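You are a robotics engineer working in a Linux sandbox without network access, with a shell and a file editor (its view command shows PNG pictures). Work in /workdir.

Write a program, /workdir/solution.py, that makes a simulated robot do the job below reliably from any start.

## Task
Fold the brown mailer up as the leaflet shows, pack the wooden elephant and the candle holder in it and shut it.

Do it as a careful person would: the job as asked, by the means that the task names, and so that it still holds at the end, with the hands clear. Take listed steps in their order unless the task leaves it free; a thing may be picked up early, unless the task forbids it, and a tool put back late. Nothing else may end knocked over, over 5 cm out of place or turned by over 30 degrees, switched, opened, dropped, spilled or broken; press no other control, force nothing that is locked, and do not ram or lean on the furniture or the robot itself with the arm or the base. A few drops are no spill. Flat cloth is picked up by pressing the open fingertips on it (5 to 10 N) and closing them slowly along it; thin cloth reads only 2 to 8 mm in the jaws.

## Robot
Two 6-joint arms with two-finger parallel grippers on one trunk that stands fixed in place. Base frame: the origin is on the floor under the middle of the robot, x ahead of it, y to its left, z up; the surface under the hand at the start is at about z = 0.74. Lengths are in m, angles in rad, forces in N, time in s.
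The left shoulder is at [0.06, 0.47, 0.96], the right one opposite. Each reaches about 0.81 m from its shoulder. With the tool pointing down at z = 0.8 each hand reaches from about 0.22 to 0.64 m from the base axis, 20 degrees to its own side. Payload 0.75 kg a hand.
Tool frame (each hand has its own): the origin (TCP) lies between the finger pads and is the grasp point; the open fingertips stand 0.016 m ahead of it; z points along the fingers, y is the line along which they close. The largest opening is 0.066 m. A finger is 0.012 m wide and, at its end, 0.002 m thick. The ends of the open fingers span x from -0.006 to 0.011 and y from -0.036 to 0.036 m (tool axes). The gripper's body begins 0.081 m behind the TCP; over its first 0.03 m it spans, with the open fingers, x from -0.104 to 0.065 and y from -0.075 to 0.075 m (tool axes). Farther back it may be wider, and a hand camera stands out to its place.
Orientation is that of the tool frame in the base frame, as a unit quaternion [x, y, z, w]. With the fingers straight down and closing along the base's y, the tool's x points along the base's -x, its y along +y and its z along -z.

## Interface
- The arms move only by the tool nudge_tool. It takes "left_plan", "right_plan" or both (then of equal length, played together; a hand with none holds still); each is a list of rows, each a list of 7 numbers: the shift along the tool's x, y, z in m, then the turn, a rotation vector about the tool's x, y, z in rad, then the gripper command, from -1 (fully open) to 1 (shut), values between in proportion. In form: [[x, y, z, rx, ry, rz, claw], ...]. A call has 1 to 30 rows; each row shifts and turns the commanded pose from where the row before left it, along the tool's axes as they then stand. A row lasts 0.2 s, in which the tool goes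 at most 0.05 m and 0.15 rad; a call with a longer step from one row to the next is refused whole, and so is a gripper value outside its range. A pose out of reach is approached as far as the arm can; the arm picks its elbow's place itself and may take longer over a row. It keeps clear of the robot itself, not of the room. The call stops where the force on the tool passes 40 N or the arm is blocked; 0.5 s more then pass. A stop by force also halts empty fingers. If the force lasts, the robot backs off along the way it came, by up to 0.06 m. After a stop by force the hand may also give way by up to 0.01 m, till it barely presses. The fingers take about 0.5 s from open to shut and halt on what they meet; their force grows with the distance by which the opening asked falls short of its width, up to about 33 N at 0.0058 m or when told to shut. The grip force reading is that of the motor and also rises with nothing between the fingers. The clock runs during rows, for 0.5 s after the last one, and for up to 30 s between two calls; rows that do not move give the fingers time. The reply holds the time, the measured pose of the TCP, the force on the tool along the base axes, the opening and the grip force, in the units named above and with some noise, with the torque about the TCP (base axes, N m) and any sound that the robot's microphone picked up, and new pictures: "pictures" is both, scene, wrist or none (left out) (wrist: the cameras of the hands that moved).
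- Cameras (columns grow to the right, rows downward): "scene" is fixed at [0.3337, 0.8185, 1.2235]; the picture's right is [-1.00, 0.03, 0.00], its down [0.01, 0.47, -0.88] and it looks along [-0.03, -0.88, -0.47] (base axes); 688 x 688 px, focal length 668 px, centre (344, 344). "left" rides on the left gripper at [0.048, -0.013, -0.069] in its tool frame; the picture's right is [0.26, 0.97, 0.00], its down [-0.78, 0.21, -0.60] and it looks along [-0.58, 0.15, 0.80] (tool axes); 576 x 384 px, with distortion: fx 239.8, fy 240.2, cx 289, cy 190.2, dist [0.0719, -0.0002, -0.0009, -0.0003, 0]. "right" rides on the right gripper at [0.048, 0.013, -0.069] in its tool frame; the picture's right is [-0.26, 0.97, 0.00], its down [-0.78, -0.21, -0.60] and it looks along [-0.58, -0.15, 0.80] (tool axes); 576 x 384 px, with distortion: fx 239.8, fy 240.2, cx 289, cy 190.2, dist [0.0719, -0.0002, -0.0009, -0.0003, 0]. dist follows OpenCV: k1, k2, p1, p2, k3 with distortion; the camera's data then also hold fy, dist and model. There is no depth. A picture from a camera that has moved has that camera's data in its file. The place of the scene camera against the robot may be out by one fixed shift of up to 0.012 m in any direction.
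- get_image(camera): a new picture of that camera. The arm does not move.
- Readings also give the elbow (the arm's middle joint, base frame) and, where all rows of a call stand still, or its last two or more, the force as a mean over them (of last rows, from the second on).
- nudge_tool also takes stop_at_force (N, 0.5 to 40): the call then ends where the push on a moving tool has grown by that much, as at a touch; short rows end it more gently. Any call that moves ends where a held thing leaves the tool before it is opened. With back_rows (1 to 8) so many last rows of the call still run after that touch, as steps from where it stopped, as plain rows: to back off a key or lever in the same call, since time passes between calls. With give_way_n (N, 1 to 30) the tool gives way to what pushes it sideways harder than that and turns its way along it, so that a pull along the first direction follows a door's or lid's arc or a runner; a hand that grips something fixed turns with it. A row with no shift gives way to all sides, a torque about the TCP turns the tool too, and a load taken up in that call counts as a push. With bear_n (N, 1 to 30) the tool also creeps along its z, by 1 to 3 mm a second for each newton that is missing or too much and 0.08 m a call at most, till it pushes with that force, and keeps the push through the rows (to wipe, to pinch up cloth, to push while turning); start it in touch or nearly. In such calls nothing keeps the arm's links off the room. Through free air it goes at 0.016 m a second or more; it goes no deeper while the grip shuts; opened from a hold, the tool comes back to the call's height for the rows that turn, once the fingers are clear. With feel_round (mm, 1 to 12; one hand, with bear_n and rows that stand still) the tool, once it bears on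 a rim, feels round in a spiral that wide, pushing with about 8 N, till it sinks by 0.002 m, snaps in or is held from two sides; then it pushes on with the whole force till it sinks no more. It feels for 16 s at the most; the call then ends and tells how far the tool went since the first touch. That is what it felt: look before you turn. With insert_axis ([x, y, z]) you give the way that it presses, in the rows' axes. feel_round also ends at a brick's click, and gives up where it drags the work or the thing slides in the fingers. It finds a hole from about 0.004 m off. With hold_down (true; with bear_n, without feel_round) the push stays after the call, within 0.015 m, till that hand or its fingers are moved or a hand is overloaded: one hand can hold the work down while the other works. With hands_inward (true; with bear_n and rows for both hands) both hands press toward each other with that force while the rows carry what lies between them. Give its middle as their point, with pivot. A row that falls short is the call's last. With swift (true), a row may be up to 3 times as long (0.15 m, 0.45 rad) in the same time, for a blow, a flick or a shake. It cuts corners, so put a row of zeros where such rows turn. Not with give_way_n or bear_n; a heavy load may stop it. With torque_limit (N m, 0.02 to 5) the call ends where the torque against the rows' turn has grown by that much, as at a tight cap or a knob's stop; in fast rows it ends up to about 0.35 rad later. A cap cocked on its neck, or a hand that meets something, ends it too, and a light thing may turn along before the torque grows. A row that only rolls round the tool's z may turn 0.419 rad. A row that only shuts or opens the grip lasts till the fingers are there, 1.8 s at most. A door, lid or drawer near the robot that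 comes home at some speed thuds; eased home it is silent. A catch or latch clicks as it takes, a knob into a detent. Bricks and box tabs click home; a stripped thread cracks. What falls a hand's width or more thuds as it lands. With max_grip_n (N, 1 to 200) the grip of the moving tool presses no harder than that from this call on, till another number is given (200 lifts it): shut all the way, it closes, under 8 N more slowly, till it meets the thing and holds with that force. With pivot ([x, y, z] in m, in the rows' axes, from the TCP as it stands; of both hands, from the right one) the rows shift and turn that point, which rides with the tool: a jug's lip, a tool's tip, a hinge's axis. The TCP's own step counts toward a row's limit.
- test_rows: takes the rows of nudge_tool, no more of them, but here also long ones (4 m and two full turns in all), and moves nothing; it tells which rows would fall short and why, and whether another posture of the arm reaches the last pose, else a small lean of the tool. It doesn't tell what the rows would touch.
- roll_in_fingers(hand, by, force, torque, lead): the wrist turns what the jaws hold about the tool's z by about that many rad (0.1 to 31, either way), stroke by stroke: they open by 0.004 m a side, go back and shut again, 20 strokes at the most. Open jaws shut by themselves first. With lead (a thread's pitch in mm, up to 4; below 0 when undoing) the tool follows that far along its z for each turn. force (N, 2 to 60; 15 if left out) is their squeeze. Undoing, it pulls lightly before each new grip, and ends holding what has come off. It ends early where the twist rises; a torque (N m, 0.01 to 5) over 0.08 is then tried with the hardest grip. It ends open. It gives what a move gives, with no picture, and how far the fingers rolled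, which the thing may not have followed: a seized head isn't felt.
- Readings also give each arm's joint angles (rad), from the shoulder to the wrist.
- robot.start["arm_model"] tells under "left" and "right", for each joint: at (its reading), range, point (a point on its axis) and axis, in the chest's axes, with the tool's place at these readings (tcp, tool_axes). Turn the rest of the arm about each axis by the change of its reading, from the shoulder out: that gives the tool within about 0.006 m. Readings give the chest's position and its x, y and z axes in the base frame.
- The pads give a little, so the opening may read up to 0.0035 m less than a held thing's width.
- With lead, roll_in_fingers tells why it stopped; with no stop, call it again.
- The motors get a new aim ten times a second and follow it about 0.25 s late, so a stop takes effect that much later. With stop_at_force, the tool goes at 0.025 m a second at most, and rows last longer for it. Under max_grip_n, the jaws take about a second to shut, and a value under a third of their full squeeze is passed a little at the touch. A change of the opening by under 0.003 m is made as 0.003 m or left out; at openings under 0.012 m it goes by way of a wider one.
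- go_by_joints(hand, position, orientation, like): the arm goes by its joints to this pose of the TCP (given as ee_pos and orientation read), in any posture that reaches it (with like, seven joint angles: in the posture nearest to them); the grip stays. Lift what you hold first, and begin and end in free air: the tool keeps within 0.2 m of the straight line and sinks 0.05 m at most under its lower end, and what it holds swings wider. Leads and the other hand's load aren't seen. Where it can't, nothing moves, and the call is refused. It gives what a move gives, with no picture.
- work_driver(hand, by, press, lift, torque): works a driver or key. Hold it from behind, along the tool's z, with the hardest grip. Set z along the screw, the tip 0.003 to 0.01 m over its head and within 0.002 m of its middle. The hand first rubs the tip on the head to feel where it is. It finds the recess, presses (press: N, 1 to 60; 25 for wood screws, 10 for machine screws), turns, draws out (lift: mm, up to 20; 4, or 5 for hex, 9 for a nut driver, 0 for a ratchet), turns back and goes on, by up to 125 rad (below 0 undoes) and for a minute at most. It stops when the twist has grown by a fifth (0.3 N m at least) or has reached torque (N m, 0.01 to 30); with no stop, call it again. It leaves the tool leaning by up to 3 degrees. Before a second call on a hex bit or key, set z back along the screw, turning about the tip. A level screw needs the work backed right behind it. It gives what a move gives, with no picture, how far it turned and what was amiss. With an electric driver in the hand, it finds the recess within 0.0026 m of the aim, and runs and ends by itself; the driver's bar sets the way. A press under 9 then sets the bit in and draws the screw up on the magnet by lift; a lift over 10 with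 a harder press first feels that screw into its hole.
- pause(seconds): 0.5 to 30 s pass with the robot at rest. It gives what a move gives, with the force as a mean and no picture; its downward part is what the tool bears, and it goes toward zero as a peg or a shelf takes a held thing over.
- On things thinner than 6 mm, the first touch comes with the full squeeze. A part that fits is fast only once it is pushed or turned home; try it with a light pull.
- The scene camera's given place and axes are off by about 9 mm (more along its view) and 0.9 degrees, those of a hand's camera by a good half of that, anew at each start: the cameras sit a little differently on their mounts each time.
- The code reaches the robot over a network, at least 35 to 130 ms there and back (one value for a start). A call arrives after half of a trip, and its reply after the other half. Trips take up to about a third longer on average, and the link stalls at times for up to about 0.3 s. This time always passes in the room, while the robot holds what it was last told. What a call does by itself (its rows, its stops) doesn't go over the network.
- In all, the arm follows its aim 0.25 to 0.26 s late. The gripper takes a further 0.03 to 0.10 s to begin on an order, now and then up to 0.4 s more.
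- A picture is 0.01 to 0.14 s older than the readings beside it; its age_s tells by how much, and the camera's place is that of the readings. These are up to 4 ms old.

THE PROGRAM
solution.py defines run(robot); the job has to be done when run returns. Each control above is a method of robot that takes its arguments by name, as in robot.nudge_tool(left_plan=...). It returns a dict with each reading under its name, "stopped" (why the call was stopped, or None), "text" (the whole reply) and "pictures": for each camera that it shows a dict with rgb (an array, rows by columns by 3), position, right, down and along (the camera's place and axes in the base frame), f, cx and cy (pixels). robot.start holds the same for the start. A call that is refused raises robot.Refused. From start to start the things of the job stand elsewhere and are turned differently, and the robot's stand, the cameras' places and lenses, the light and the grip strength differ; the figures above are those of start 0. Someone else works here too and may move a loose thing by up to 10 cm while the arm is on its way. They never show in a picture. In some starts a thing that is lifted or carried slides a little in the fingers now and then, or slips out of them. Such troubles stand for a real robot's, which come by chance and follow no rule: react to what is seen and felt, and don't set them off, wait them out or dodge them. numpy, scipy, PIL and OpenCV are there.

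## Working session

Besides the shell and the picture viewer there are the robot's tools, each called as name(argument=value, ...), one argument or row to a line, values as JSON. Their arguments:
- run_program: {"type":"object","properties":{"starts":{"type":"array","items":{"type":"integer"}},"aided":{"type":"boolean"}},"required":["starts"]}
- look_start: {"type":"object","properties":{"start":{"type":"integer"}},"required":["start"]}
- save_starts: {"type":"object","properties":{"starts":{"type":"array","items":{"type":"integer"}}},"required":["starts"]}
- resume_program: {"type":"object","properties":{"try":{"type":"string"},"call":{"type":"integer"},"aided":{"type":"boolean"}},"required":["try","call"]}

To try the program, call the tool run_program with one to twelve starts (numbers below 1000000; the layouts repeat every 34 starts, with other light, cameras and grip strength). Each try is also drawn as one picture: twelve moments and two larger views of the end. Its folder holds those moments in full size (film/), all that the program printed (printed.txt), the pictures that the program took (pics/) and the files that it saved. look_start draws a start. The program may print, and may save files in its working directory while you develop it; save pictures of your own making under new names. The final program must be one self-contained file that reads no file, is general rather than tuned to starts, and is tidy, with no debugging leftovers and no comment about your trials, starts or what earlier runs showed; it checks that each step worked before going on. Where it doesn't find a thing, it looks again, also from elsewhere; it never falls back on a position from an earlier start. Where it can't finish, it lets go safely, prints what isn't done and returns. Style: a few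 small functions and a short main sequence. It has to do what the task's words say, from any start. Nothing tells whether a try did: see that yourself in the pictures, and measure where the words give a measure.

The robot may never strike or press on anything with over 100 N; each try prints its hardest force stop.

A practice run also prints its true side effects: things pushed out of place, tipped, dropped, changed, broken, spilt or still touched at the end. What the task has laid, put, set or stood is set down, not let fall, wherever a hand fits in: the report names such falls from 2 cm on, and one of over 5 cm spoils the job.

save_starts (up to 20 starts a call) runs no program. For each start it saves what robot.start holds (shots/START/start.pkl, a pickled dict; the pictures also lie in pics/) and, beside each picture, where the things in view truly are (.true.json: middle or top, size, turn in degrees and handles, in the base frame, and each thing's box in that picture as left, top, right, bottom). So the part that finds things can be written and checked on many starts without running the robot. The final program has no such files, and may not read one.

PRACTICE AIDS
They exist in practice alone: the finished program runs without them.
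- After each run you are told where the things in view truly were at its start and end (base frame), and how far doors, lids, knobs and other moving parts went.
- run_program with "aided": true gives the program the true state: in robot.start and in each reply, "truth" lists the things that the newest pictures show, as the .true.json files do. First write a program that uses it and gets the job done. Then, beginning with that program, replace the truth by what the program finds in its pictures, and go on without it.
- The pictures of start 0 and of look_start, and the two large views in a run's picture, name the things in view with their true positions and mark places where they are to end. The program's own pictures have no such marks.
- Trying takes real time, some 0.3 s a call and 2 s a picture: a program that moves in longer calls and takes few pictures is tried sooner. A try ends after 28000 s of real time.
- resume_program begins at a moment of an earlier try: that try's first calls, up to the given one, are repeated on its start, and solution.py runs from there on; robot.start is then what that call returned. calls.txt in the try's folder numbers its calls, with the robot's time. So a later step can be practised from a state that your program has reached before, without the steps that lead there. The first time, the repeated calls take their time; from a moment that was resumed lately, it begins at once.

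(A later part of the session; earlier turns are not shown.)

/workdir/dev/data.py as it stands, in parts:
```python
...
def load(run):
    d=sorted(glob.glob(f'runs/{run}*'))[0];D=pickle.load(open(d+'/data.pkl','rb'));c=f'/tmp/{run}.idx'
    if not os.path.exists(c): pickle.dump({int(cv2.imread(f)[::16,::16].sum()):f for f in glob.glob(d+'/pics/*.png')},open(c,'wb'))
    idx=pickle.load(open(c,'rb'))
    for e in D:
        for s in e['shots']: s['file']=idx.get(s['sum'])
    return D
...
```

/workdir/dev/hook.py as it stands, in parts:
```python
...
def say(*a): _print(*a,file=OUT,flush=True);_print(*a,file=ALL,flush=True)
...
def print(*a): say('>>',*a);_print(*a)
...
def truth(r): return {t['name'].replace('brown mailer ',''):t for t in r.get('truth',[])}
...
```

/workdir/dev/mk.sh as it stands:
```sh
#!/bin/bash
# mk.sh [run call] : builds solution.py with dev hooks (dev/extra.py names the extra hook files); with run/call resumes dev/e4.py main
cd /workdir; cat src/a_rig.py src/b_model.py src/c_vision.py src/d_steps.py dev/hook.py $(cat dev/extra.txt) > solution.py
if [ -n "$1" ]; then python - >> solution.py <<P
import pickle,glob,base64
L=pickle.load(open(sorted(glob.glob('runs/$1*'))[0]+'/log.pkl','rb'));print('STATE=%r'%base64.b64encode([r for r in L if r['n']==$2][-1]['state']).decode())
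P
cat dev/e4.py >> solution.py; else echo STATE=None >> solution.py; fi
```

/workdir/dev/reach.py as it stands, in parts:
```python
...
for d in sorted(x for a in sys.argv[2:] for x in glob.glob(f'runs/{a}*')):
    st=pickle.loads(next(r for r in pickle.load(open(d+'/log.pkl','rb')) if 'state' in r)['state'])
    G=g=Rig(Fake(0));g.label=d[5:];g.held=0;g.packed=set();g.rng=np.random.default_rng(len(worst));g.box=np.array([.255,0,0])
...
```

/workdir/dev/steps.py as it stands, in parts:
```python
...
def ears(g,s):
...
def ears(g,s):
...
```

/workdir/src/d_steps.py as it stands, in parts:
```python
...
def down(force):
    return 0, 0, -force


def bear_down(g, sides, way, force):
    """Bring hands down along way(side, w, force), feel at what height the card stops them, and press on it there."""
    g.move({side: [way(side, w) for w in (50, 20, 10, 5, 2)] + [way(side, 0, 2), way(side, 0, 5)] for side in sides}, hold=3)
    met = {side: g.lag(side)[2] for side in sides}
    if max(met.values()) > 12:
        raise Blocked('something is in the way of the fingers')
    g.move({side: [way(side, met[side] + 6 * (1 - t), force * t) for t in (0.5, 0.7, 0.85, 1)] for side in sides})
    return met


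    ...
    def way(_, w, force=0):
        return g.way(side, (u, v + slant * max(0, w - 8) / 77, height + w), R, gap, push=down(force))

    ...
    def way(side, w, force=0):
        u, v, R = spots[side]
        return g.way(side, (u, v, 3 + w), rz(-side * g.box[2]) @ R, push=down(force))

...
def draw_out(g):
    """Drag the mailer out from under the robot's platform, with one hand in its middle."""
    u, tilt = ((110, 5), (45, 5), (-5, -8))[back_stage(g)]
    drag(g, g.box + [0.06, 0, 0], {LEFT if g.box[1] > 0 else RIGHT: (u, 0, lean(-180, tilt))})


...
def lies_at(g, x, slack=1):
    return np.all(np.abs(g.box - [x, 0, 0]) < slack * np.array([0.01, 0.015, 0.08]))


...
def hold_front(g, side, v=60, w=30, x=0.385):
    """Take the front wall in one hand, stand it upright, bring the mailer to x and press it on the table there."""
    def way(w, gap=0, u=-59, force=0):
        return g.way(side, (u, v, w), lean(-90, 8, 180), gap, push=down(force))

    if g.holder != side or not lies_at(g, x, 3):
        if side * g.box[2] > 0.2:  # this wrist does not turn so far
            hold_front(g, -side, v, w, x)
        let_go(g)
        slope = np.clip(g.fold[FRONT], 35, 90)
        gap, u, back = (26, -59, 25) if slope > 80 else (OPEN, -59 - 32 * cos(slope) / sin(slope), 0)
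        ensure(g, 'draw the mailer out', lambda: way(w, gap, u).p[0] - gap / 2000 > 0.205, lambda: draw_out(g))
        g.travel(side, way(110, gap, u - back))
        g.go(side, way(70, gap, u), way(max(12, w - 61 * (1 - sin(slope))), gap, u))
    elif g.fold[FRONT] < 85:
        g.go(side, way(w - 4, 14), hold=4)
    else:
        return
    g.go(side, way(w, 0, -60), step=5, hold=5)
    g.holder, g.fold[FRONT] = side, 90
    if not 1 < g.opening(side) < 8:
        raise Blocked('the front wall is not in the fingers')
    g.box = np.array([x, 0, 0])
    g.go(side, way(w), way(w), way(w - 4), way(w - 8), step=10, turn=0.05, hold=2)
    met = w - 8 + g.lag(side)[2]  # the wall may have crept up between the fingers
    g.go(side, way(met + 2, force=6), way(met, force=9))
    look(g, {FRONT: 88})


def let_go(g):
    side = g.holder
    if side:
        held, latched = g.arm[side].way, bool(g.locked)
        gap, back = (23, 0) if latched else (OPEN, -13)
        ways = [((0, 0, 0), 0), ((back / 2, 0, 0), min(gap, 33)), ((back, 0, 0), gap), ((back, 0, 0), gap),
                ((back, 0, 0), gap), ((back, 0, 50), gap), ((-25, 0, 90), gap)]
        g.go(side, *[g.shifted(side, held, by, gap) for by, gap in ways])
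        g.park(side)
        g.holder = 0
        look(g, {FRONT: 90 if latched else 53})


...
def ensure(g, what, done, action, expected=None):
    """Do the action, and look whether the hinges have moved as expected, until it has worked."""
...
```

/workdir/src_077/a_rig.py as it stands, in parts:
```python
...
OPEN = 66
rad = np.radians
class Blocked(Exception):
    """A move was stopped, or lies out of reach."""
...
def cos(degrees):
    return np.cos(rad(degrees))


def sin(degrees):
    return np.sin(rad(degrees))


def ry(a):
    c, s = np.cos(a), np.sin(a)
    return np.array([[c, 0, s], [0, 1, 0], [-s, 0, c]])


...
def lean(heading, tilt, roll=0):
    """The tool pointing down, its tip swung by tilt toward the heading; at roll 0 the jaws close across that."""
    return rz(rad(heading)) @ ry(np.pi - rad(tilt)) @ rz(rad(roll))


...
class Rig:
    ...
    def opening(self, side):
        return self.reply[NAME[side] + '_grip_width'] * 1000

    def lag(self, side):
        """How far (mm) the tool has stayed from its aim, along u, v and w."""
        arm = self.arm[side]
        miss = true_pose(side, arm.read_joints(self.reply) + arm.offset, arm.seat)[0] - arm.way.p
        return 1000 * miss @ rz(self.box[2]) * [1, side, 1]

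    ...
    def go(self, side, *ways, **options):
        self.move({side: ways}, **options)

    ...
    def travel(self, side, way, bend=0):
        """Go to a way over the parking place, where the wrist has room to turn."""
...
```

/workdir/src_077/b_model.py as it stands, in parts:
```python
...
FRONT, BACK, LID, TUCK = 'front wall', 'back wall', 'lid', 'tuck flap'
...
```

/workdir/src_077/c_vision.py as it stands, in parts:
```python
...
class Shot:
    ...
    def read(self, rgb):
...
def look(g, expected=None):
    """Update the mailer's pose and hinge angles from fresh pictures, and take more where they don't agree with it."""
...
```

View /workdir/runs/079_start31/film.png

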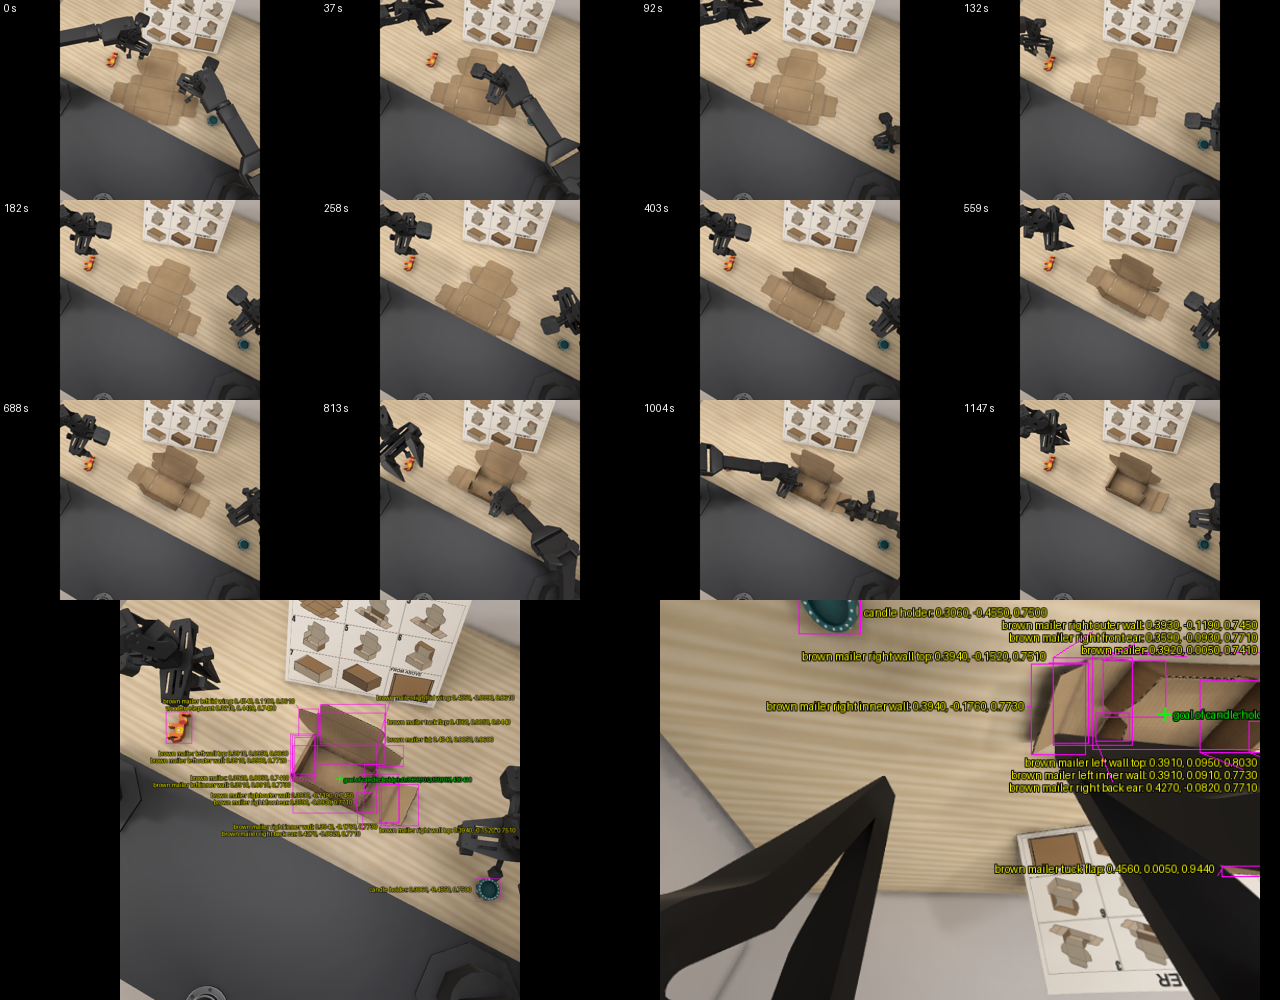

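```bash
cd /workdir; awk '{n=substr($1,2)+0} n>=330 && n<=510' runs/079_start31/all.txt | grep -v 'look:702  || $\|^#[0-9]* [a-z_]*:[0-9]*  || $' | cut -c1-200
```

```text
#332 raise_front:1008 |l e[-1 -1  1] F[1 0 3] w44  || 
#333 raise_front:1010 |l e[-2  1 -1] F[-4  5  4] w44  || lfe=30
#334 raise_front:1011 |l e[0 0 1] F[ 1 -4  2] w2  || lfe=43
#335 raise_front:1012 |l e[-4  1 -4] F[-5 -1 -2] w3  || F=30
#337 raise_front:1014 |l e[ 0 -1  1] F[ 6 -5 -6] w30  || F=14 lfe=26
#338 raise_front:1015 |l e[-1  3 -3] F[-5  7  5] w66  || lfe=31
#339 raise_front:1016 |l e[-7  0 -3] F[-10   6   4] w66  || F=94 lfe=27
#341 raise_front:1018 |l e[ 0  1 -2] F[ 5 -6 -8] w66  || F=53
#343 pinned:797 |r e[ 1 -1 -1] F[ 8 12 -3] w0  || 
#352 look:702 |r e[ 0 -1  0] F[2 2 2] w66  || 
#355 look q97 371 1 -1   F=54 lfe=26
#358 hold_front:869 |l e[-1 -1  0] F[ 2 -2  4] w66  || 
#359 hold_front:874 |l e[0 0 1] F[-6  8  3] w5  || F=79
#360 hold_front:879 |l e[ 1 -1  4] F[ 0 -1  8] w6  || 
#361 hold_front:881 |l e[0 0 0] F[ 1 -3  8] w6  || 
#368 look q96 392 3 0   F=81
#371 fold_ear:1040 |r e[ 1 -1 -1] F[-13  -4   2] w0  || 
#372 fold_ear:1041 |r e[-3 -1 -2] F[-8 -7  4] w0  || B=75 rbe=163
#373 fold_ear:1042  || rbe=166
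#374 fold_ear:1043 |r e[-1  0  0] F[ 8  4 -6] w0  || rbe=97
#377 look:702  || F=82
#378 look:702 |r e[-1  0  1] F[-2 -2 -1] w66  || 
#384 look q98 391 7 2   B=75 rbe=97
#385 hold_front:871 |l e[2 0 1] F[ 2 -2 -5] w14  || F=65 lbe=-15
#386 hold_front:874 |l e[0 1 1] F[ 2 -3 -4] w2  || F=80
#387 hold_front:879 |l e[0 0 1] F[ 2 -1  5] w2  || F=84
#388 hold_front:881 |l e[-2  2 -5] F[ 1 -1  4] w2  || 
#394 look:702  || F=87
#396 look q95 384 3 0  tilt 2 F=89
#399 fold_ear:1040 |r e[1 0 0] F[1 0 3] w0  || 
#400 fold_ear:1041 |r e[ 0 -2  0] F[-6 -6  4] w0  || rfe=147
#402 fold_ear:1043 |r e[ 0  2 -2] F[ 6  5 -6] w0  || rfe=86
#406 look:702 |r e[ 0 -2  0] F[3 2 0] w66  || 
#412 look q96 383 5 0   B=77 rfe=85
#413 let_go:892 |l e[1 1 1] F[ 1  1 -6] w66  || F=53 B=78
#424 look q98 387 4 -1   F=54
#427 hold_front:869 |r e[0 1 0] F[1 2 2] w66  || 
#428 hold_front:874 |r e[0 0 0] F[ -7 -10   2] w4  || F=81
#429 hold_front:879 |r e[ 0 -1  4] F[-2 -3  6] w5  || 
#430 hold_front:881 |r e[-1 -3 -1] F[-5 -5  4] w5  || 
#437 look q97 389 -2 1   F=82
#440 fold_ear:1040 |l e[ 1  0 -2] F[ 3 -1  2] w0  || 
#441 fold_ear:1041 |l e[-1  1 -1] F[-7  7  5] w0  || B=62 lbe=153
#443 fold_ear:1043 |l e[ 0 -1 -2] F[ 7 -5 -7] w0  || lbe=90
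#444 fold_ear:1044  || B=65
#447 look:702 |l e[-1 -1  0] F[-8  8 -3] w66  || 
#453 look q98 390 -4 -1   B=65 lbe=91
#454 hold_front:871 |r e[-2 -1 -5] F[ 4  5 -4] w12  || F=71
#455 hold_front:874 |r e[0 0 2] F[ 7  8 -4] w4  || F=76
#456 hold_front:879 |r e[-1  1  0] F[-2 -3  4] w4  || F=80
#457 hold_front:881 |r e[-2 -3 -5] F[ 1 -1  6] w4  || F=83 B=68
#465 look q97 386 -2 0   F=83
#468 fold_ear:1040 |l e[ 0 -1  0] F[0 0 3] w0  || 
#469 fold_ear:1041 |l e[ 1  2 -1] F[-5  6  4] w0  || lfe=144
#471 fold_ear:1043 |l e[ 1  0 -1] F[ 7 -4 -6] w0  || lfe=84 rfe=83
#475 look:702 |l e[ 0 -1  1] F[-7  5 -1] w66  || 
#481 look q98 384 -3 0   lfe=84
#482 hold_front:871 |r e[-1  1  1] F[ 4  7 -4] w12  || F=66 rfe=80
#483 hold_front:874 |r e[0 0 2] F[ 6  7 -4] w2  || F=78 rfe=76
#484 hold_front:879 |r e[0 1 2] F[1 1 3] w2  || F=82
#485 hold_front:881 |r e[-3 -2 -4] F[-2 -1  3] w2  || 
#490 look:702  || F=85
#493 look q97 384 -3 0  tilt 4 F=88/85 rfe=84/75
#496 square_back:1055 |l e[3 2 1] F[11 -2 -6] w66  || lid=6
#497 square_back:1056 |l e[1 2 0] F[-9  3  4] w4  || B=92 rfe=70 lw=-17
#498 square_back:1057 |l e[0 1 1] F[ 8 -1 -7] w66  || B=88 lw=-2
#499 square_back:1058  || lid=1
#507 look q98 381 -3 1  tilt 2 B=85/88 lw=-2 rfe=84/70
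#510 raise_side:1078 |r e[-1 -1  0] F[-2 -2 -6] w2  || F=72 B=83
```

```bash
cd /workdir; cat > dev/ears.py <<'P'
# ears.py runs : true angles of the four ears and front/back wall at each look, from ear folding to the latch
import sys,glob,pickle,numpy as np
for d in sorted(x for a in sys.argv[1:] for x in glob.glob(f'/workdir/runs/{a}*')):
    D=[r for r in pickle.load(open(d+'/data.pkl','rb')) if r['kind']=='look'];o=[]
    for k in('right back ear','right front ear','left back ear','left front ear'):
        first=[i for i,r in enumerate(D) if r['watched'].get(k,0)>80];side=k.split()[0]
        last=[i for i,r in enumerate(D) if f'{side} outer wall' in r['watched']]
        if first and last: o.append(k[0]+k.split()[1][0]+' '+' '.join('%.0f'%r['T'][k]['now'] if k in r['T'] else '-' for r in D[first[-1]:last[0]]))
    print(d[-11:],' | '.join(o), 'tilt',max(r['T'].get('brown mailer',{}).get('tilt',0) for r in D))
P
python dev/ears.py 074 077 079
```

```text
074_start13 rb 96 96 96 96 96 96 96 96 96 96 96 | rf 88 88 88 88 88 88 88 88 88 88 | lb 100 100 100 | lf 83 83 tilt 0
074_start14 rb 101 101 101 101 101 101 101 101 101 101 101 | rf 88 88 88 88 88 88 88 88 88 88 | lb 101 101 101 | lf 87 87 tilt 0
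074_start15 rb 99 99 99 99 99 99 99 99 99 99 99 | rf 90 90 89 89 89 89 89 89 88 88 | lb 99 99 99 | lf 85 85 tilt 0
074_start16  tilt 0
074_start17 rb 96 96 96 95 95 95 95 95 95 95 95 | rf 89 89 89 89 89 89 89 89 89 89 | lb 101 101 100 | lf 84 84 tilt 1
074_start18 rb 101 101 101 101 101 101 101 101 101 101 101 | rf 86 86 85 85 85 85 85 85 85 85 | lb 101 101 101 | lf 86 86 tilt 0
074_start19 lb 101 101 101 | lf 84 84 tilt 0
074_start25 rb 101 101 101 101 101 101 101 101 101 101 101 | rf 85 85 85 85 85 85 85 85 85 85 | lb 101 101 101 | lf 84 84 tilt 0
077_start16 rb 100 100 100 100 100 100 100 100 100 100 100 100 100 | rf 86 86 85 85 85 85 85 85 85 85 | lb 97 97 97 97 | lf 85 85 tilt 0
077_start19 rb 100 100 100 100 100 100 100 100 100 100 100 100 | rf 86 86 84 84 84 84 84 84 84 84 | lb 100 100 100 | lf 84 84 tilt 0
077_start20 rb 92 92 91 91 91 91 91 91 91 91 91 91 91 | rf 88 88 85 85 85 85 85 85 85 85 85 | lb 93 93 93 93 | lf 86 86 tilt 0
077_start21 rb 101 101 101 101 101 101 101 101 101 101 101 | rf 88 88 86 86 86 86 86 86 86 86 | lb 99 99 99 | lf 87 87 tilt 0
077_start22 rb 101 101 101 101 101 101 101 101 101 101 101 101 | rf 87 87 85 85 85 85 85 85 85 85 85 | lb 100 99 99 99 | lf 85 85 tilt 0
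077_start23 rb 101 101 101 101 101 101 101 101 101 101 101 101 101 | rf 85 85 85 85 83 83 83 83 83 83 83 | lb 96 96 96 96 | lf 84 84 tilt 1
077_start24 rb 101 101 101 101 101 101 101 101 101 101 101 | rf 87 87 85 85 85 85 85 85 85 85 | lb 99 99 99 | lf 88 88 tilt 0
077_start26 rb 100 100 100 100 100 100 100 100 100 100 100 100 100 | rf 87 87 86 86 86 86 86 86 86 86 | lb 100 100 100 | lf 85 85 tilt 0
079_start19 rb 99 98 98 98 98 98 98 98 98 98 98 98 98 | rf 84 84 84 84 84 84 84 84 84 84 84 | lb 98 98 98 98 | lf 84 84 tilt 0
079_start21 rb 101 101 101 101 101 101 101 100 100 100 100 100 100 100 | rf 86 85 85 85 84 84 84 84 84 84 84 | lb 98 98 98 98 | lf 87 87 tilt 0
079_start24 rb 101 101 101 101 101 101 101 101 101 101 101 | rf 86 86 86 86 86 86 86 86 86 86 | lb 99 99 99 | lf 87 87 tilt 0
079_start27 rb 101 101 101 101 101 101 101 101 101 101 101 101 | rf 87 87 87 87 87 87 87 87 86 86 86 | lb 100 100 100 100 | lf 87 87 tilt 0
079_start28 rb 101 101 101 101 101 101 101 101 101 101 101 | rf 87 87 86 86 86 86 86 86 86 86 | lb 98 98 98 | lf 88 88 tilt 0
079_start29 rb 100 100 100 100 100 100 100 100 100 100 100 100 | rf 88 88 86 86 86 86 86 86 86 86 | lb 98 98 98 | lf 85 85 tilt 0
079_start30 rb 98 98 98 98 97 97 97 97 97 97 97 97 | rf 87 87 87 87 87 87 87 87 87 87 | lb 98 98 98 | lf 86 86 tilt 0
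079_start31 rb 97 96 96 96 96 96 96 96 96 96 96 96 96 96 | rf 86 85 85 85 85 82 75 70 70 70 70 70 | lb 90 90 90 90 90 | lf 84 84 84 tilt 4
079_start32 rb 100 99 99 99 99 99 99 99 99 99 99 99 99 99 | rf 86 86 86 86 85 85 84 84 84 84 84 84 | lb 96 96 96 96 96 | lf 87 87 87 tilt 1
079_start33 rb 101 100 100 100 100 100 100 100 100 100 100 100 100 | rf 88 88 86 86 86 86 86 86 86 86 86 | lb 98 98 98 98 | lf 85 85 tilt 0
```

```bash
cd /workdir; cat > dev/holds.py <<'P'
# holds.py runs : grip force, and for each hold: opening, true front angle after closing and after pressing
import sys,glob,pickle,numpy as np
for d in sorted(x for a in sys.argv[1:] for x in glob.glob(f'/workdir/runs/{a}*')):
    L=pickle.load(open(d+'/log.pkl','rb'));o=[];gf=max(r['reply']['right_gripper_force'] for r in L if r['tag'].startswith('bear_down'))
    for i,r in enumerate(L[:-1]):
        if r['tag'].startswith('hold_front') and L[i+1]['tag'].startswith('look'):
            def st(r):
                R=r['reply'];T={t['name'].replace('brown mailer ',''):t for t in R.get('truth',[])};h=min(('left','right'),key=lambda h:R[h+'_grip_width'])
                return h[0]+'%.1f'%(R[h+'_grip_width']*1000),round(T.get('front wall',{}).get('now',0)),T.get('brown mailer',{}).get('tilt',0)
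            a,b=st(L[i-2]),st(r);o.append(f'{a[0]}/{a[1]}>{b[0][1:]}/{b[1]}'+(f't{b[2]:.0f}' if b[2] else ''))
    print(d[-11:],'grip %.0f'%gf,*o[:5])
P
python dev/holds.py 077 079; for r in 077_start16 077_start26 079_start21; do grep -A12 'F=9[34] rfe=3' runs/$r/all.txt | grep -v 'look:702' | cut -c1-150|head -5;  grep -B22 'F=9[34] rfe=3' runs/$r/all.txt | grep 'look q\|fold_ear.*|r'| cut -c1-150;echo; done
```

```text
077_start16 grip 24 l3.8/82>3.8/82 l3.8/78>3.8/83 r3.8/81>3.8/82 r1.8/85>1.8/89 l1.8/90>1.8/90
077_start19 grip 26 l3.5/82>3.5/83 l2.0/86>2.0/88 r2.0/87>2.0/89 l2.0/89>2.0/89 l2.0/90>2.0/90
077_start20 grip 19 l5.0/79>5.2/80 l2.0/82>2.2/88 r4.9/80>5.2/80 r2.0/81>2.2/88t1 l2.0/89>2.0/90
077_start21 grip 23 l2.1/88>1.8/89 r2.1/87>1.8/89 l1.8/89>1.8/89 l1.8/90>1.8/90 r1.8/90>1.8/90
077_start22 grip 26 l1.9/87>1.9/89 r3.6/82>3.8/82 r1.9/86>1.9/89 l1.9/89>1.7/89 l1.7/90>1.7/90
077_start23 grip 20 l4.0/81>4.0/82 l2.2/83>2.2/89 r4.7/80>5.4/80 r2.2/82>2.2/87t2 l2.2/90>1.8/90
077_start24 grip 26 l2.0/87>1.8/89 r2.0/88>2.0/89 l1.8/89>1.8/89 l1.8/90>1.8/90 r1.8/90>1.8/90
077_start26 grip 25 l4.0/82>4.2/82 l3.2/78>3.4/84 r1.9/88>1.9/89 l1.9/90>1.9/90 l1.9/90>1.9/90
079_start19 grip 26 l3.9/82>3.9/82 l2.0/85>2.0/88 r3.9/81>3.9/82 r2.0/84>2.0/89 l2.0/89>2.0/90
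079_start21 grip 23 l3.8/81>4.2/82 l3.5/77>3.5/83 r3.8/81>4.2/82 r1.8/81>1.8/89 l1.8/89>1.8/90
079_start24 grip 26 l2.0/87>1.8/89 r2.0/87>2.0/89 l1.8/89>1.8/89 l1.8/90>1.8/90 r1.8/90>1.8/90
079_start27 grip 26 l2.0/88>1.6/89 r3.6/82>3.6/83 r2.0/84>2.0/89 l1.6/89>1.6/89 l1.6/90>1.6/90
079_start28 grip 26 l2.0/88>1.8/89 r2.0/88>2.0/89 l1.8/89>1.8/89 l1.8/90>1.8/90 r1.8/90>1.8/90
079_start29 grip 26 l4.0/81>4.3/82 l1.8/84>1.8/89 r1.8/87>1.8/89 l1.8/89>1.8/89 l1.8/90>1.8/90
079_start30 grip 26 l3.9/82>4.2/82 l2.0/82>2.0/89 r2.0/88>2.0/89 l1.8/89>1.8/89 l1.8/90>1.8/90
079_start31 grip 16 l5.2/79>5.5/80 l2.0/80>2.3/86t2 r4.3/81>4.6/82 r3.8/76>4.1/83 r2.3/78>2.3/84t4
079_start32 grip 16 l5.1/79>5.1/81 l2.0/84>2.0/88 r4.8/80>4.8/81 r3.4/76>3.4/81t2 r3.1/76>3.1/82t1
079_start33 grip 24 l4.0/81>4.0/82 l1.8/85>1.8/89 r4.0/81>4.0/82 r1.8/84>1.8/89 l1.8/89>1.8/90
#404 fold_ear:1040 |r e[ 10 -13  -3] F[ -8 -25  10] w0  || F=94 rfe=31
#405 fold_ear:1041  || 
#406 fold_ear:1042 |r e[ 1  0 -1] F[ 6  4 -7] w0  || F=90 rfe=14
#407 fold_ear:1043  || 
#416 look q96 385 5 2   rfe=14
#388 look q96 392 2 1   B=74 rbe=101
#400 look q96 389 2 1   F=83
#403 fold_ear:1039 |r e[1 0 1] F[1 0 4] w0  || 
#404 fold_ear:1040 |r e[ 10 -13  -3] F[ -8 -25  10] w0  || F=94 rfe=31

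#403 fold_ear:1040 |r e[ 10 -14  -5] F[ -7 -21   8] w0  || F=93 rfe=33
#404 fold_ear:1041  || 
#405 fold_ear:1042 |r e[2 1 0] F[ 6  4 -6] w0  || F=90 rfe=15
#406 fold_ear:1043  || 
#415 look q97 387 6 2   rfe=15
#387 look q96 390 4 1   B=77 rbe=101
#399 look q96 387 1 1   F=85
#402 fold_ear:1039 |r e[0 1 0] F[2 1 2] w0  || 
#403 fold_ear:1040 |r e[ 10 -14  -5] F[ -7 -21   8] w0  || F=93 rfe=33

#376 fold_ear:1041 |r e[  9 -13  -2] F[ -7 -22  10] w0  || F=93 rfe=32
#377 fold_ear:1042  || 
#378 fold_ear:1043 |r e[ 0  0 -2] F[ 6  4 -6] w0  || F=90 rfe=15
#379 fold_ear:1044  || 
#388 look q96 384 4 2   rfe=15
#360 look q97 389 1 1   B=76 rbe=102
#372 look q96 385 1 1   F=84
#375 fold_ear:1040 |r e[-1  1  0] F[0 1 3] w0  || 
#376 fold_ear:1041 |r e[  9 -13  -2] F[ -7 -22  10] w0  || F=93 rfe=32
```

```bash
cd /workdir; python - <<'P'
f='src/d_steps.py';s=open(f).read()
a=s.index("    if g.holder != side or not lies_at(g, x, 3):");b=s.index("def let_go(g):")
s=s[:a]+'''    if g.holder != side or not lies_at(g, x, 3):
        if side * g.box[2] > 0.2:  # this wrist does not turn so far
            hold_front(g, -side, v, w, x)
        let_go(g)
        slope = np.clip(g.fold[FRONT], 35, 90)
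        gap, u, back = (26, -59, 25) if slope > 80 else (OPEN, -59 - 32 * cos(slope) / sin(slope), 0)
        ensure(g, 'draw the mailer out', lambda: way(w, gap, u).p[0] - gap / 2000 > 0.205, lambda: draw_out(g))
        g.travel(side, way(110, gap, u - back))
        g.go(side, way(70, gap, u), way(max(12, w - 61 * (1 - sin(slope))), gap, u))
        g.go(side, way(w, 0, -60), step=5, hold=5)
    elif g.fold[FRONT] > 85:
        return
    g.holder, g.fold[FRONT] = side, 90
    if not 1 < g.opening(side) < 8:
        raise Blocked('the front wall is not in the fingers')
    g.go(side, way(w + 10), step=5, hold=3)  # off the table, the wall comes square in the jaws
    g.box = np.array([x, 0, 0])
    g.go(side, way(w + 10), way(w + 4), step=10, turn=0.05)
    for low in range(w - 4, 7, -4):
        g.go(side, way(low), step=4, hold=2)
        if g.lag(side)[2] > 2.5:
            break
    met = low + g.lag(side)[2]
    g.go(side, way(met + 2, force=6), way(met, force=9))
    look(g, {FRONT: 88})


'''+s[b:]
open(f,'w').write(s)
P
cat > dev/e4.py <<'P'
def main(g):
    for side in 1,-1,1,-1: hold_front(g,side)
P
dev/mk.sh 079_start31 355
```

```text
(no output)
```

resume_program(
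  try="079_start31",
  call=355,
  aided=true,
)

```text
start 31: the program ran to its end; ended at 698 s after 96 calls; force stops 0; side effects: gift box front is still touched; picture: runs/080_start31/film.png
truly, at the start (base frame, m): brown mailer middle [0.309, 0.039, 0.741], turned -74.0 degrees; wooden elephant middle [0.398, 0.346, 0.748], turned -159.0 degrees; brown mailer inside top [0.313, 0.04, 0.743], turned -74.0 degrees; candle holder middle [0.346, -0.274, 0.75], turned -100.0 degrees; brown mailer left back ear middle [0.362, 0.175, 0.741], turned to 0.0 degrees (shut 90.0, open 0.0); brown mailer left lid wing middle [0.452, 0.188, 0.741], turned to 0.0 degrees (shut 90.0, open 0.0); brown mailer right wall top middle [0.352, -0.113, 0.741], turned to 0.0 degrees (shut 90.0, open 0.0); brown mailer right inner wall middle [0.361, -0.145, 0.741], turned to 0.0 degrees (shut 90.0, open 0.0); brown mailer right outer wall middle [0.343, -0.081, 0.741], turned to -0.0 degrees (shut 90.0, open 0.0); brown mailer left outer wall middle [0.275, 0.158, 0.741], turned to -0.0 degrees (shut 90.0, open 0.0); brown mailer back wall middle [0.395, 0.063, 0.741], turned to -0.0 degrees (shut 90.0, open 0.0); brown mailer left wall top middle [0.266, 0.191, 0.741], turned to 0.0 degrees (shut 90.0, open 0.0); brown mailer right front ear middle [0.256, -0.097, 0.741], turned to -0.0 degrees (shut 90.0, open 0.0); brown mailer lid middle [0.48, 0.087, 0.741], turned to -0.0 degrees (shut 90.0, open 0.0); brown mailer left inner wall middle [0.257, 0.223, 0.741], turned to 0.0 degrees (shut 90.0, open 0.0); brown mailer right back ear middle [0.425, -0.049, 0.741], turned to 0.0 degrees (shut 90.0, open 0.0)
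truly, at the end (base frame, m): brown mailer middle [0.387, -0.003, 0.741], turned -90.0 degrees; wooden elephant middle [0.321, 0.442, 0.748], turned -157.0 degrees; brown mailer inside top [0.391, -0.003, 0.743], turned -90.0 degrees; candle holder middle [0.306, -0.455, 0.75], turned -100.0 degrees; brown mailer right front ear middle [0.327, -0.119, 0.771], turned to 0.6 degrees (shut 90.0, open 0.0); brown mailer front wall middle [0.327, -0.003, 0.772], turned to 87.9 degrees (shut 90.0, open 0.0); brown mailer right outer wall middle [0.387, -0.127, 0.742], turned to 0.4 degrees (shut 90.0, open 0.0); brown mailer right wall top middle [0.387, -0.161, 0.742], turned to -0.0 degrees (shut 90.0, open 0.0); brown mailer back wall middle [0.452, -0.003, 0.772], turned to 79.6 degrees (shut 90.0, open 0.0); brown mailer right back ear middle [0.459, -0.118, 0.769], turned to -17.1 degrees (shut 90.0, open 0.0); brown mailer right inner wall middle [0.387, -0.194, 0.742], turned to 0.0 degrees (shut 90.0, open 0.0); brown mailer right lid wing middle [0.468, -0.108, 0.859], turned to 0.1 degrees (shut 90.0, open 0.0); brown mailer lid middle [0.468, -0.003, 0.858], turned to -0.2 degrees (shut 90.0, open 0.0); brown mailer left front ear middle [0.339, 0.111, 0.771], turned to 26.1 degrees (shut 90.0, open 0.0); brown mailer left outer wall middle [0.388, 0.121, 0.742], turned to 0.0 degrees (shut 90.0, open 0.0); brown mailer left back ear middle [0.46, 0.112, 0.769], turned to -19.1 degrees (shut 90.0, open 0.0)
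truly, parts that move: brown mailer left back ear turns from 90 (shut) to 0 (open) degrees: 0 at the start, -45.8 to 0.1 on the way, -19.1 at the end; brown mailer left lid wing turns from 90 (shut) to 0 (open) degrees: 0 at the start, 0 to 43.8 on the way, 19 at the end; brown mailer right wall top turns from 90 (shut) to 0 (open) degrees: 0 at the start, -0.4 to 0.2 on the way, -0 at the end; brown mailer right inner wall turns from 90 (shut) to 0 (open) degrees: 0 at the start, 0 to 0.6 on the way, 0 at the end; brown mailer right outer wall turns from 90 (shut) to 0 (open) degrees: -0 at the start, -0 to 0.4 on the way, 0.4 at the end; brown mailer left outer wall turns from 90 (shut) to 0 (open) degrees: -0 at the start, -0 to 0.1 on the way, 0 at the end; brown mailer back wall turns from 90 (shut) to 0 (open) degrees: -0 at the start, -0 to 153.4 on the way, 79.6 at the end; brown mailer left wall top turns from 90 (shut) to 0 (open) degrees: 0 at the start, -0.1 to 0.2 on the way, -0.1 at the end
```

```bash
cd /workdir; cat > dev/holdtr.py <<'P'
import sys,glob,pickle,numpy as np,re
d=glob.glob(f'/workdir/runs/{sys.argv[1]}*')[0];A={l.split()[0]:l for l in open(d+'/all.txt') if 'hold_front' in l}
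for r in pickle.load(open(d+'/log.pkl','rb')):
    l=A.get(f"#{r['n']}",'')
    if '|l' in l or '|r' in l:
        R=r['reply'];T={t['name'].replace('brown mailer ',''):t for t in R.get('truth',[])};h='left' if '|l' in l else 'right';m=T.get('brown mailer',{})
        print(l.split('||')[0][:70],'%.1f'%(R[h+'_grip_width']*1000),'F',T.get('front wall',{}).get('now'),'tilt',m.get('tilt'),m.get('centre'),'z %.1f'%(R[h+'_ee_pos'][2]*1000-740-16))
P
python dev/holdtr.py 080; grep 'look q' runs/080*/out.txt
```

```text
#358 hold_front:869 |l e[-2 -1 -1] F[ 2 -2  3] w66   65.8 F 53.0 tilt 0 [0.374, -0.004, 0.741] z 22.1
#359 hold_front:870 |l e[1 0 1] F[-6  8  3] w4   4.1 F 81.1 tilt 1 [0.379, -0.003, 0.742] z 36.0
#360 hold_front:876 |l e[1 0 1] F[-1  0 -5] w4   3.8 F 77.0 tilt 5 [0.38, -0.003, 0.747] z 45.8
#361 hold_front:878 |l e[0 0 1] F[ 0 -2  5] w4   4.1 F 79.3 tilt 3 [0.393, -0.004, 0.744] z 39.4
#362 hold_front:880 |l e[-1  0  3] F[-2  4  7] w4   4.1 F 81.6 tilt 0 [0.393, -0.004, 0.741] z 33.7
#363 hold_front:884 |l e[-1  1 -1] F[0 1 9] w4   4.3 F 81.8 tilt 0 [0.392, -0.003, 0.741] z 33.1
#385 hold_front:869 |r e[0 1 2] F[1 3 3] w66   65.5 F 53.1 tilt 0 [0.398, -0.003, 0.742] z 18.7
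#386 hold_front:870 |r e[0 0 1] F[-8 -9  3] w4   4.3 F 81.3 tilt 1 [0.402, -0.003, 0.742] z 29.1
#387 hold_front:876 |r e[0 2 1] F[-1 -2 -5] w4   4.1 F 77.0 tilt 5 [0.403, -0.002, 0.747] z 39.0
#388 hold_front:878 |r e[1 2 1] F[2 3 4] w5   4.6 F 78.6 tilt 2 [0.394, -0.003, 0.744] z 32.9
#389 hold_front:880 |r e[1 3 3] F[2 2 7] w4   4.3 F 81.5 tilt 0 [0.394, -0.002, 0.741] z 27.0
#390 hold_front:884 |r e[-1  1 -1] F[4 3 7] w5   4.6 F 81.3 tilt 0 [0.392, -0.004, 0.741] z 25.7
#412 hold_front:869 |l e[-1 -1  0] F[ 1 -2  3] w66   65.8 F 53.1 tilt 0 [0.396, -0.004, 0.742] z 22.8
#413 hold_front:870 |l e[0 0 0] F[-8  8  2] w5   4.9 F 80.0 tilt 1 [0.402, -0.003, 0.742] z 34.8
#414 hold_front:876 |l e[2 0 2] F[-1  0 -4] w2   2.3 F 82.0 tilt 6 [0.4, -0.003, 0.748] z 46.4
#415 hold_front:878 |l e[1 0 0] F[-2  4  2] w2   2.3 F 85.4 tilt 3 [0.391, -0.004, 0.744] z 38.8
#416 hold_front:880 |l e[ 1 -1  3] F[ 1  1 12] w2   2.3 F 88.2 tilt 0 [0.39, -0.004, 0.741] z 33.5
#417 hold_front:884 |l e[ 0 -1  0] F[ 4 -4 13] w2   2.3 F 88.2 tilt 0 [0.39, -0.004, 0.741] z 33.4
#439 hold_front:869 |r e[0 0 1] F[2 2 3] w66   65.5 F 53.1 tilt 0 [0.399, -0.005, 0.742] z 17.3
#440 hold_front:870 |r e[-1  0  0] F[-8 -8  2] w5   5.2 F 79.7 tilt 1 [0.404, -0.005, 0.742] z 28.4
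#441 hold_front:876 |r e[0 1 2] F[ 1  1 -6] w2   2.0 F 82.0 tilt 6 [0.4, -0.004, 0.749] z 40.6
#442 hold_front:878 |r e[-1  1  1] F[2 2 5] w2   2.3 F 85.0 tilt 3 [0.388, -0.002, 0.745] z 33.3
#443 hold_front:880 |r e[-1  1  3] F[-1 -5 11] w2   2.3 F 87.9 tilt 0 [0.388, -0.003, 0.741] z 27.3
#444 hold_front:884 |r e[-1  1  0] F[ 1  2 10] w2   2.3 F 87.9 tilt 0 [0.387, -0.003, 0.741] z 27.3
#370 look q96 390 3 0   F=83
#382 look q97 396 2 -1   F=54
#397 look q95 390 1 0   F=81
#409 look q98 394 1 1   F=54
#424 look q97 388 1 1   F=89
#436 look q98 396 0 -1   F=54
#451 look q97 386 3 0   F=89
```

```bash
cd /workdir; cat > dev/e4.py <<'P'
def main(g):
    def st(side,what):
        T=truth(g.reply);say(what,'w%.1f'%g.opening(side),'F',T.get('front wall',{}).get('now'),'tilt',T.get('brown mailer',{}).get('tilt'),'lag',g.lag(side).round())
    for w,rock in (30,15),(23,0),(37,0),(30,-8),(42,0),(30,15):
      for side in 1,-1:
        def way(w, gap=0, u=-59, force=0, a=0):
            Q=ry(-rad(a))
            return g.way(side, [-59,0,0]+Q@(u+59, 60, w), Q@lean(-90, 8, 180), gap, push=down(force))
        let_go(g)
        slope = np.clip(g.fold[FRONT], 35, 90)
        gap, u, back = (OPEN, -59 - 32 * cos(slope) / sin(slope), 0)
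        g.travel(side, way(110, gap, u - back))
        g.go(side, way(70, gap, u), way(max(12, w - 61 * (1 - sin(slope))), gap, u))
        g.go(side, way(w, 0, -60), step=5, hold=5);g.holder=side;g.fold[FRONT]=90;say('---',w,rock,side);st(side,'closed')
        if rock:
            g.go(side,way(w+3,a=rock),hold=3);st(side,'rocked');g.go(side,way(w+3),hold=2);st(side,'back')
        g.go(side, way(w + 10), step=5, hold=3);st(side,'lifted')
        g.box = np.array([.385, 0, 0])
        g.go(side, way(w + 10), way(w + 4), step=10, turn=0.05)
        for low in range(w - 4, 7, -4):
            g.go(side, way(low), step=4, hold=2)
            if g.lag(side)[2] > 2.5:
                break
        met = low + g.lag(side)[2]
        g.go(side, way(met + 2, force=6), way(met, force=9));st(side,'pressed %.1f'%met)
P
dev/mk.sh 079_start31 355
```

```text
(no output)
```

resume_program(
  try="079_start31",
  call=355,
  aided=true,
)

```text
start 31: the program ran to its end; ended at 948 s after 239 calls; force stops 0; side effects: gift box front is still touched; picture: runs/081_start31/film.png
truly, at the start (base frame, m): brown mailer middle [0.309, 0.039, 0.741], turned -74.0 degrees; wooden elephant middle [0.398, 0.346, 0.748], turned -159.0 degrees; brown mailer inside top [0.313, 0.04, 0.743], turned -74.0 degrees; candle holder middle [0.346, -0.274, 0.75], turned -100.0 degrees; brown mailer left back ear middle [0.362, 0.175, 0.741], turned to 0.0 degrees (shut 90.0, open 0.0); brown mailer left lid wing middle [0.452, 0.188, 0.741], turned to 0.0 degrees (shut 90.0, open 0.0); brown mailer right wall top middle [0.352, -0.113, 0.741], turned to 0.0 degrees (shut 90.0, open 0.0); brown mailer right inner wall middle [0.361, -0.145, 0.741], turned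 to 0.0 degrees (shut 90.0, open 0.0); brown mailer right outer wall middle [0.343, -0.081, 0.741], turned to -0.0 degrees (shut 90.0, open 0.0); brown mailer left outer wall middle [0.275, 0.158, 0.741], turned to -0.0 degrees (shut 90.0, open 0.0); brown mailer back wall middle [0.395, 0.063, 0.741], turned to -0.0 degrees (shut 90.0, open 0.0); brown mailer left wall top middle [0.266, 0.191, 0.741], turned to 0.0 degrees (shut 90.0, open 0.0); brown mailer right front ear middle [0.256, -0.097, 0.741], turned to -0.0 degrees (shut 90.0, open 0.0); brown mailer lid middle [0.48, 0.087, 0.741], turned to -0.0 degrees (shut 90.0, open 0.0); brown mailer left inner wall middle [0.257, 0.223, 0.741], turned to 0.0 degrees (shut 90.0, open 0.0); brown mailer right back ear middle [0.425, -0.049, 0.741], turned to 0.0 degrees (shut 90.0, open 0.0)
truly, at the end (base frame, m): brown mailer middle [0.394, -0.006, 0.741], turned -91.0 degrees; wooden elephant middle [0.321, 0.442, 0.748], turned -157.0 degrees; brown mailer inside top [0.398, -0.006, 0.743], turned -91.0 degrees; candle holder middle [0.306, -0.455, 0.75], turned -100.0 degrees; brown mailer right front ear middle [0.329, -0.121, 0.77], turned to 0.5 degrees (shut 90.0, open 0.0); brown mailer front wall middle [0.33, -0.005, 0.771], turned to 80.8 degrees (shut 90.0, open 0.0); brown mailer right outer wall middle [0.392, -0.13, 0.742], turned to 0.1 degrees (shut 90.0, open 0.0); brown mailer right wall top middle [0.391, -0.163, 0.742], turned to -0.0 degrees (shut 90.0, open 0.0); brown mailer back wall middle [0.459, -0.007, 0.772], turned to 78.1 degrees (shut 90.0, open 0.0); brown mailer right back ear middle [0.464, -0.122, 0.769], turned to -15.9 degrees (shut 90.0, open 0.0); brown mailer right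 inner wall middle [0.391, -0.197, 0.742], turned to 0.0 degrees (shut 90.0, open 0.0); brown mailer right lid wing middle [0.476, -0.111, 0.858], turned to 0.1 degrees (shut 90.0, open 0.0); brown mailer left front ear middle [0.343, 0.109, 0.772], turned to 25.9 degrees (shut 90.0, open 0.0); brown mailer lid middle [0.478, -0.007, 0.857], turned to -0.3 degrees (shut 90.0, open 0.0); brown mailer left outer wall middle [0.396, 0.118, 0.742], turned to 0.0 degrees (shut 90.0, open 0.0); brown mailer left back ear middle [0.468, 0.108, 0.769], turned to -15.4 degrees (shut 90.0, open 0.0)
truly, parts that move: brown mailer left back ear turns from 90 (shut) to 0 (open) degrees: 0 at the start, -20.6 to 0 on the way, -15.4 at the end; brown mailer left lid wing turns from 90 (shut) to 0 (open) degrees: 0 at the start, 0 to 19.1 on the way, 18.9 at the end; brown mailer right wall top turns from 90 (shut) to 0 (open) degrees: 0 at the start, -0.1 to 0 on the way, -0 at the end; brown mailer right inner wall turns from 90 (shut) to 0 (open) degrees: 0 at the start, 0 to 0 on the way, 0 at the end; brown mailer right outer wall turns from 90 (shut) to 0 (open) degrees: -0 at the start, -0 to 0.3 on the way, 0.1 at the end; brown mailer left outer wall turns from 90 (shut) to 0 (open) degrees: -0 at the start, -0 to 0.4 on the way, 0 at the end; brown mailer back wall turns from 90 (shut) to 0 (open) degrees: -0 at the start, -0 to 84.6 on the way, 78.1 at the end; brown mailer left wall top turns from 90 (shut) to 0 (open) degrees: 0 at the start, -0.1 to 0 on the way, -0.1 at the end
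```

```bash
cd /workdir; grep -v 'look q' runs/081*/out.txt | cut -c1-150
```

```text
--- 30 15 1
closed w4.1 F 80.7 tilt 1 lag [ 1. -0.  1.]
rocked w3.8 F 64.9 tilt 3 lag [1. 0. 1.]
back w4.1 F 79.0 tilt 3 lag [ 1. -0.  1.]
lifted w4.1 F 75.8 tilt 6 lag [ 3. -1.  2.]
pressed 26.3 w4.3 F 82.0 tilt 0 lag [-1.  1. -0.]
--- 30 15 -1
closed w4.3 F 80.7 tilt 1 lag [-1. -0.  1.]
rocked w2.0 F 70.6 tilt 3 lag [ 1. -1.  2.]
back w2.0 F 85.5 tilt 3 lag [-0. -0.  1.]
lifted w2.0 F 81.8 tilt 7 lag [ 2. -0.  2.]
pressed 28.0 w2.0 F 88.0 tilt 0 lag [ 1. -1.  0.]
--- 23 0 1
closed w3.2 F 82.5 tilt 2 lag [-0. -1.  1.]
lifted w3.2 F 77.9 tilt 7 lag [ 1. -0.  2.]
pressed 19.5 w2.9 F 83.7 tilt 0 lag [ 0.  0. -1.]
--- 23 0 -1
closed w2.3 F 86.4 tilt 2 lag [1. 0. 0.]
lifted w2.0 F 81.8 tilt 6 lag [1. 0. 1.]
pressed 20.2 w2.0 F 87.8 tilt 0 lag [-0.  0.  0.]
--- 37 0 1
closed w6.1 F 74.7 tilt 0 lag [ 1. -2.  1.]
lifted w2.0 F 83.6 tilt 4 lag [ 2. -1.  2.]
pressed 39.4 w2.3 F 87.5 tilt 0 lag [1. 0. 0.]
--- 37 0 -1
closed w3.8 F 81.7 tilt 0 lag [-1. -1. -1.]
lifted w3.5 F 76.7 tilt 6 lag [ 0. -0.  2.]
pressed 35.6 w3.8 F 81.6 tilt 0 lag [ 0. -0. -0.]
--- 30 -8 1
closed w4.1 F 81.9 tilt 0 lag [-0. -0. -1.]
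rocked w4.1 F 88.2 tilt 2 lag [-0. -1. -0.]
back w4.1 F 79.2 tilt 3 lag [ 0. -0.  1.]
lifted w4.1 F 76.3 tilt 6 lag [-0. -1.  1.]
pressed 26.9 w4.3 F 81.8 tilt 0 lag [-1.  0. -2.]
--- 30 -8 -1
closed w4.1 F 80.9 tilt 2 lag [-2.  0. -3.]
rocked w4.3 F 85.3 tilt 5 lag [-1. -0.  1.]
back w4.1 F 77.2 tilt 5 lag [ 1. -0.  1.]
lifted w4.1 F 74.7 tilt 8 lag [ 0.  1. -0.]
pressed 17.6 w4.6 F 82.0 tilt 0 lag [-1.  1. -2.]
--- 42 0 1
closed w5.2 F 73.0 tilt 0 lag [ 1. -2.  3.]
lifted w2.9 F 82.1 tilt 3 lag [ 2. -0.  2.]
pressed 46.1 w2.9 F 86.0 tilt 0 lag [ 0. -0.  0.]
--- 42 0 -1
closed w5.2 F 74.1 tilt 0 lag [ 1. -2.  2.]
lifted w2.6 F 81.7 tilt 4 lag [ 2. -0.  2.]
pressed 45.3 w2.6 F 85.7 tilt 0 lag [ 1. -2.  0.]
--- 30 15 1
closed w5.8 F 78.5 tilt 1 lag [-0. -1. -0.]
rocked w2.0 F 71.6 tilt 2 lag [1. 0. 0.]
back w2.0 F 85.7 tilt 3 lag [ 0. -1.  1.]
lifted w2.0 F 82.0 tilt 7 lag [ 3. -0.  2.]
pressed 27.6 w2.3 F 87.6 tilt 0 lag [1. 1. 0.]
--- 30 15 -1
closed w4.1 F 81.0 tilt 1 lag [-1.  0.  0.]
rocked w4.1 F 63.9 tilt 4 lag [-0. -1.  1.]
back w4.3 F 78.7 tilt 3 lag [-1. -0.  0.]
lifted w4.1 F 75.1 tilt 7 lag [0. 1. 2.]
pressed 25.1 w4.9 F 80.8 tilt 0 lag [ 1. -0. -0.]
real time 647 sim [948.1]
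```

```bash
cd /workdir; cat > dev/e4.py <<'P'
def main(g):
    def st(side,what):
        T=truth(g.reply);return f"{what} w{g.opening(side):.1f} F{T.get('front wall',{}).get('now')} t{T.get('brown mailer',{}).get('tilt')} z{g.lag(side)[2]:.0f} |"
    for w,var in (30,0),(30,0),(30,0),(30,1),(30,1),(30,1),(34,0),(34,0):
      for side in 1,-1:
        def way(w, gap=0, u=-59, force=0):
            return g.way(side, (u, 60, w), lean(-90, 8, 180), gap, push=down(force))
        let_go(g)
        slope = np.clip(g.fold[FRONT], 35, 90)
        gap, u, back = (OPEN, -59 - (61+w)/2 * cos(slope), 0)
        g.travel(side, way(110, gap, u - back))
        g.go(side, way(70, gap, u), way(w*sin(slope), gap, u))
        g.go(side, way(w * sin(slope), (61 - w) * cos(slope) + 7, u), hold=3);o=[st(side,'near')]
        if var==0:
            g.go(side, way(w + 4, 12, -72), step=3, hold=2);o+=[st(side,'12')]
            g.go(side, way(w + 8, 0, -66), step=3, hold=4)
        else:
            g.go(side, way(w + 6, 14, -72), step=3, hold=2);o+=[st(side,'14')]
            g.go(side, way(w + 10, 14, -72), step=3, hold=1)
            g.go(side, way(w + 10, 0, -72), hold=7,max_grip_n=9);o+=[st(side,'soft')]
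            g.go(side, way(w + 10, 0, -72), hold=3,max_grip_n=200)
        g.holder=side;g.fold[FRONT]=90;o+=[st(side,'closed')]
        g.box = np.array([.385, 0, 0])
        g.go(side, way(w + 10), way(w + 4), step=10, turn=0.05)
        for low in range(w, 7, -4):
            g.go(side, way(low), step=4, hold=2)
            if g.lag(side)[2] > 2.5:
                break
        met = low + g.lag(side)[2]
        g.go(side, way(met + 2, force=6), way(met, force=9));say(w,var,side,*o,st(side,'pressed %.1f'%met))
P
dev/mk.sh 079_start31 355
```

```text
(no output)
```

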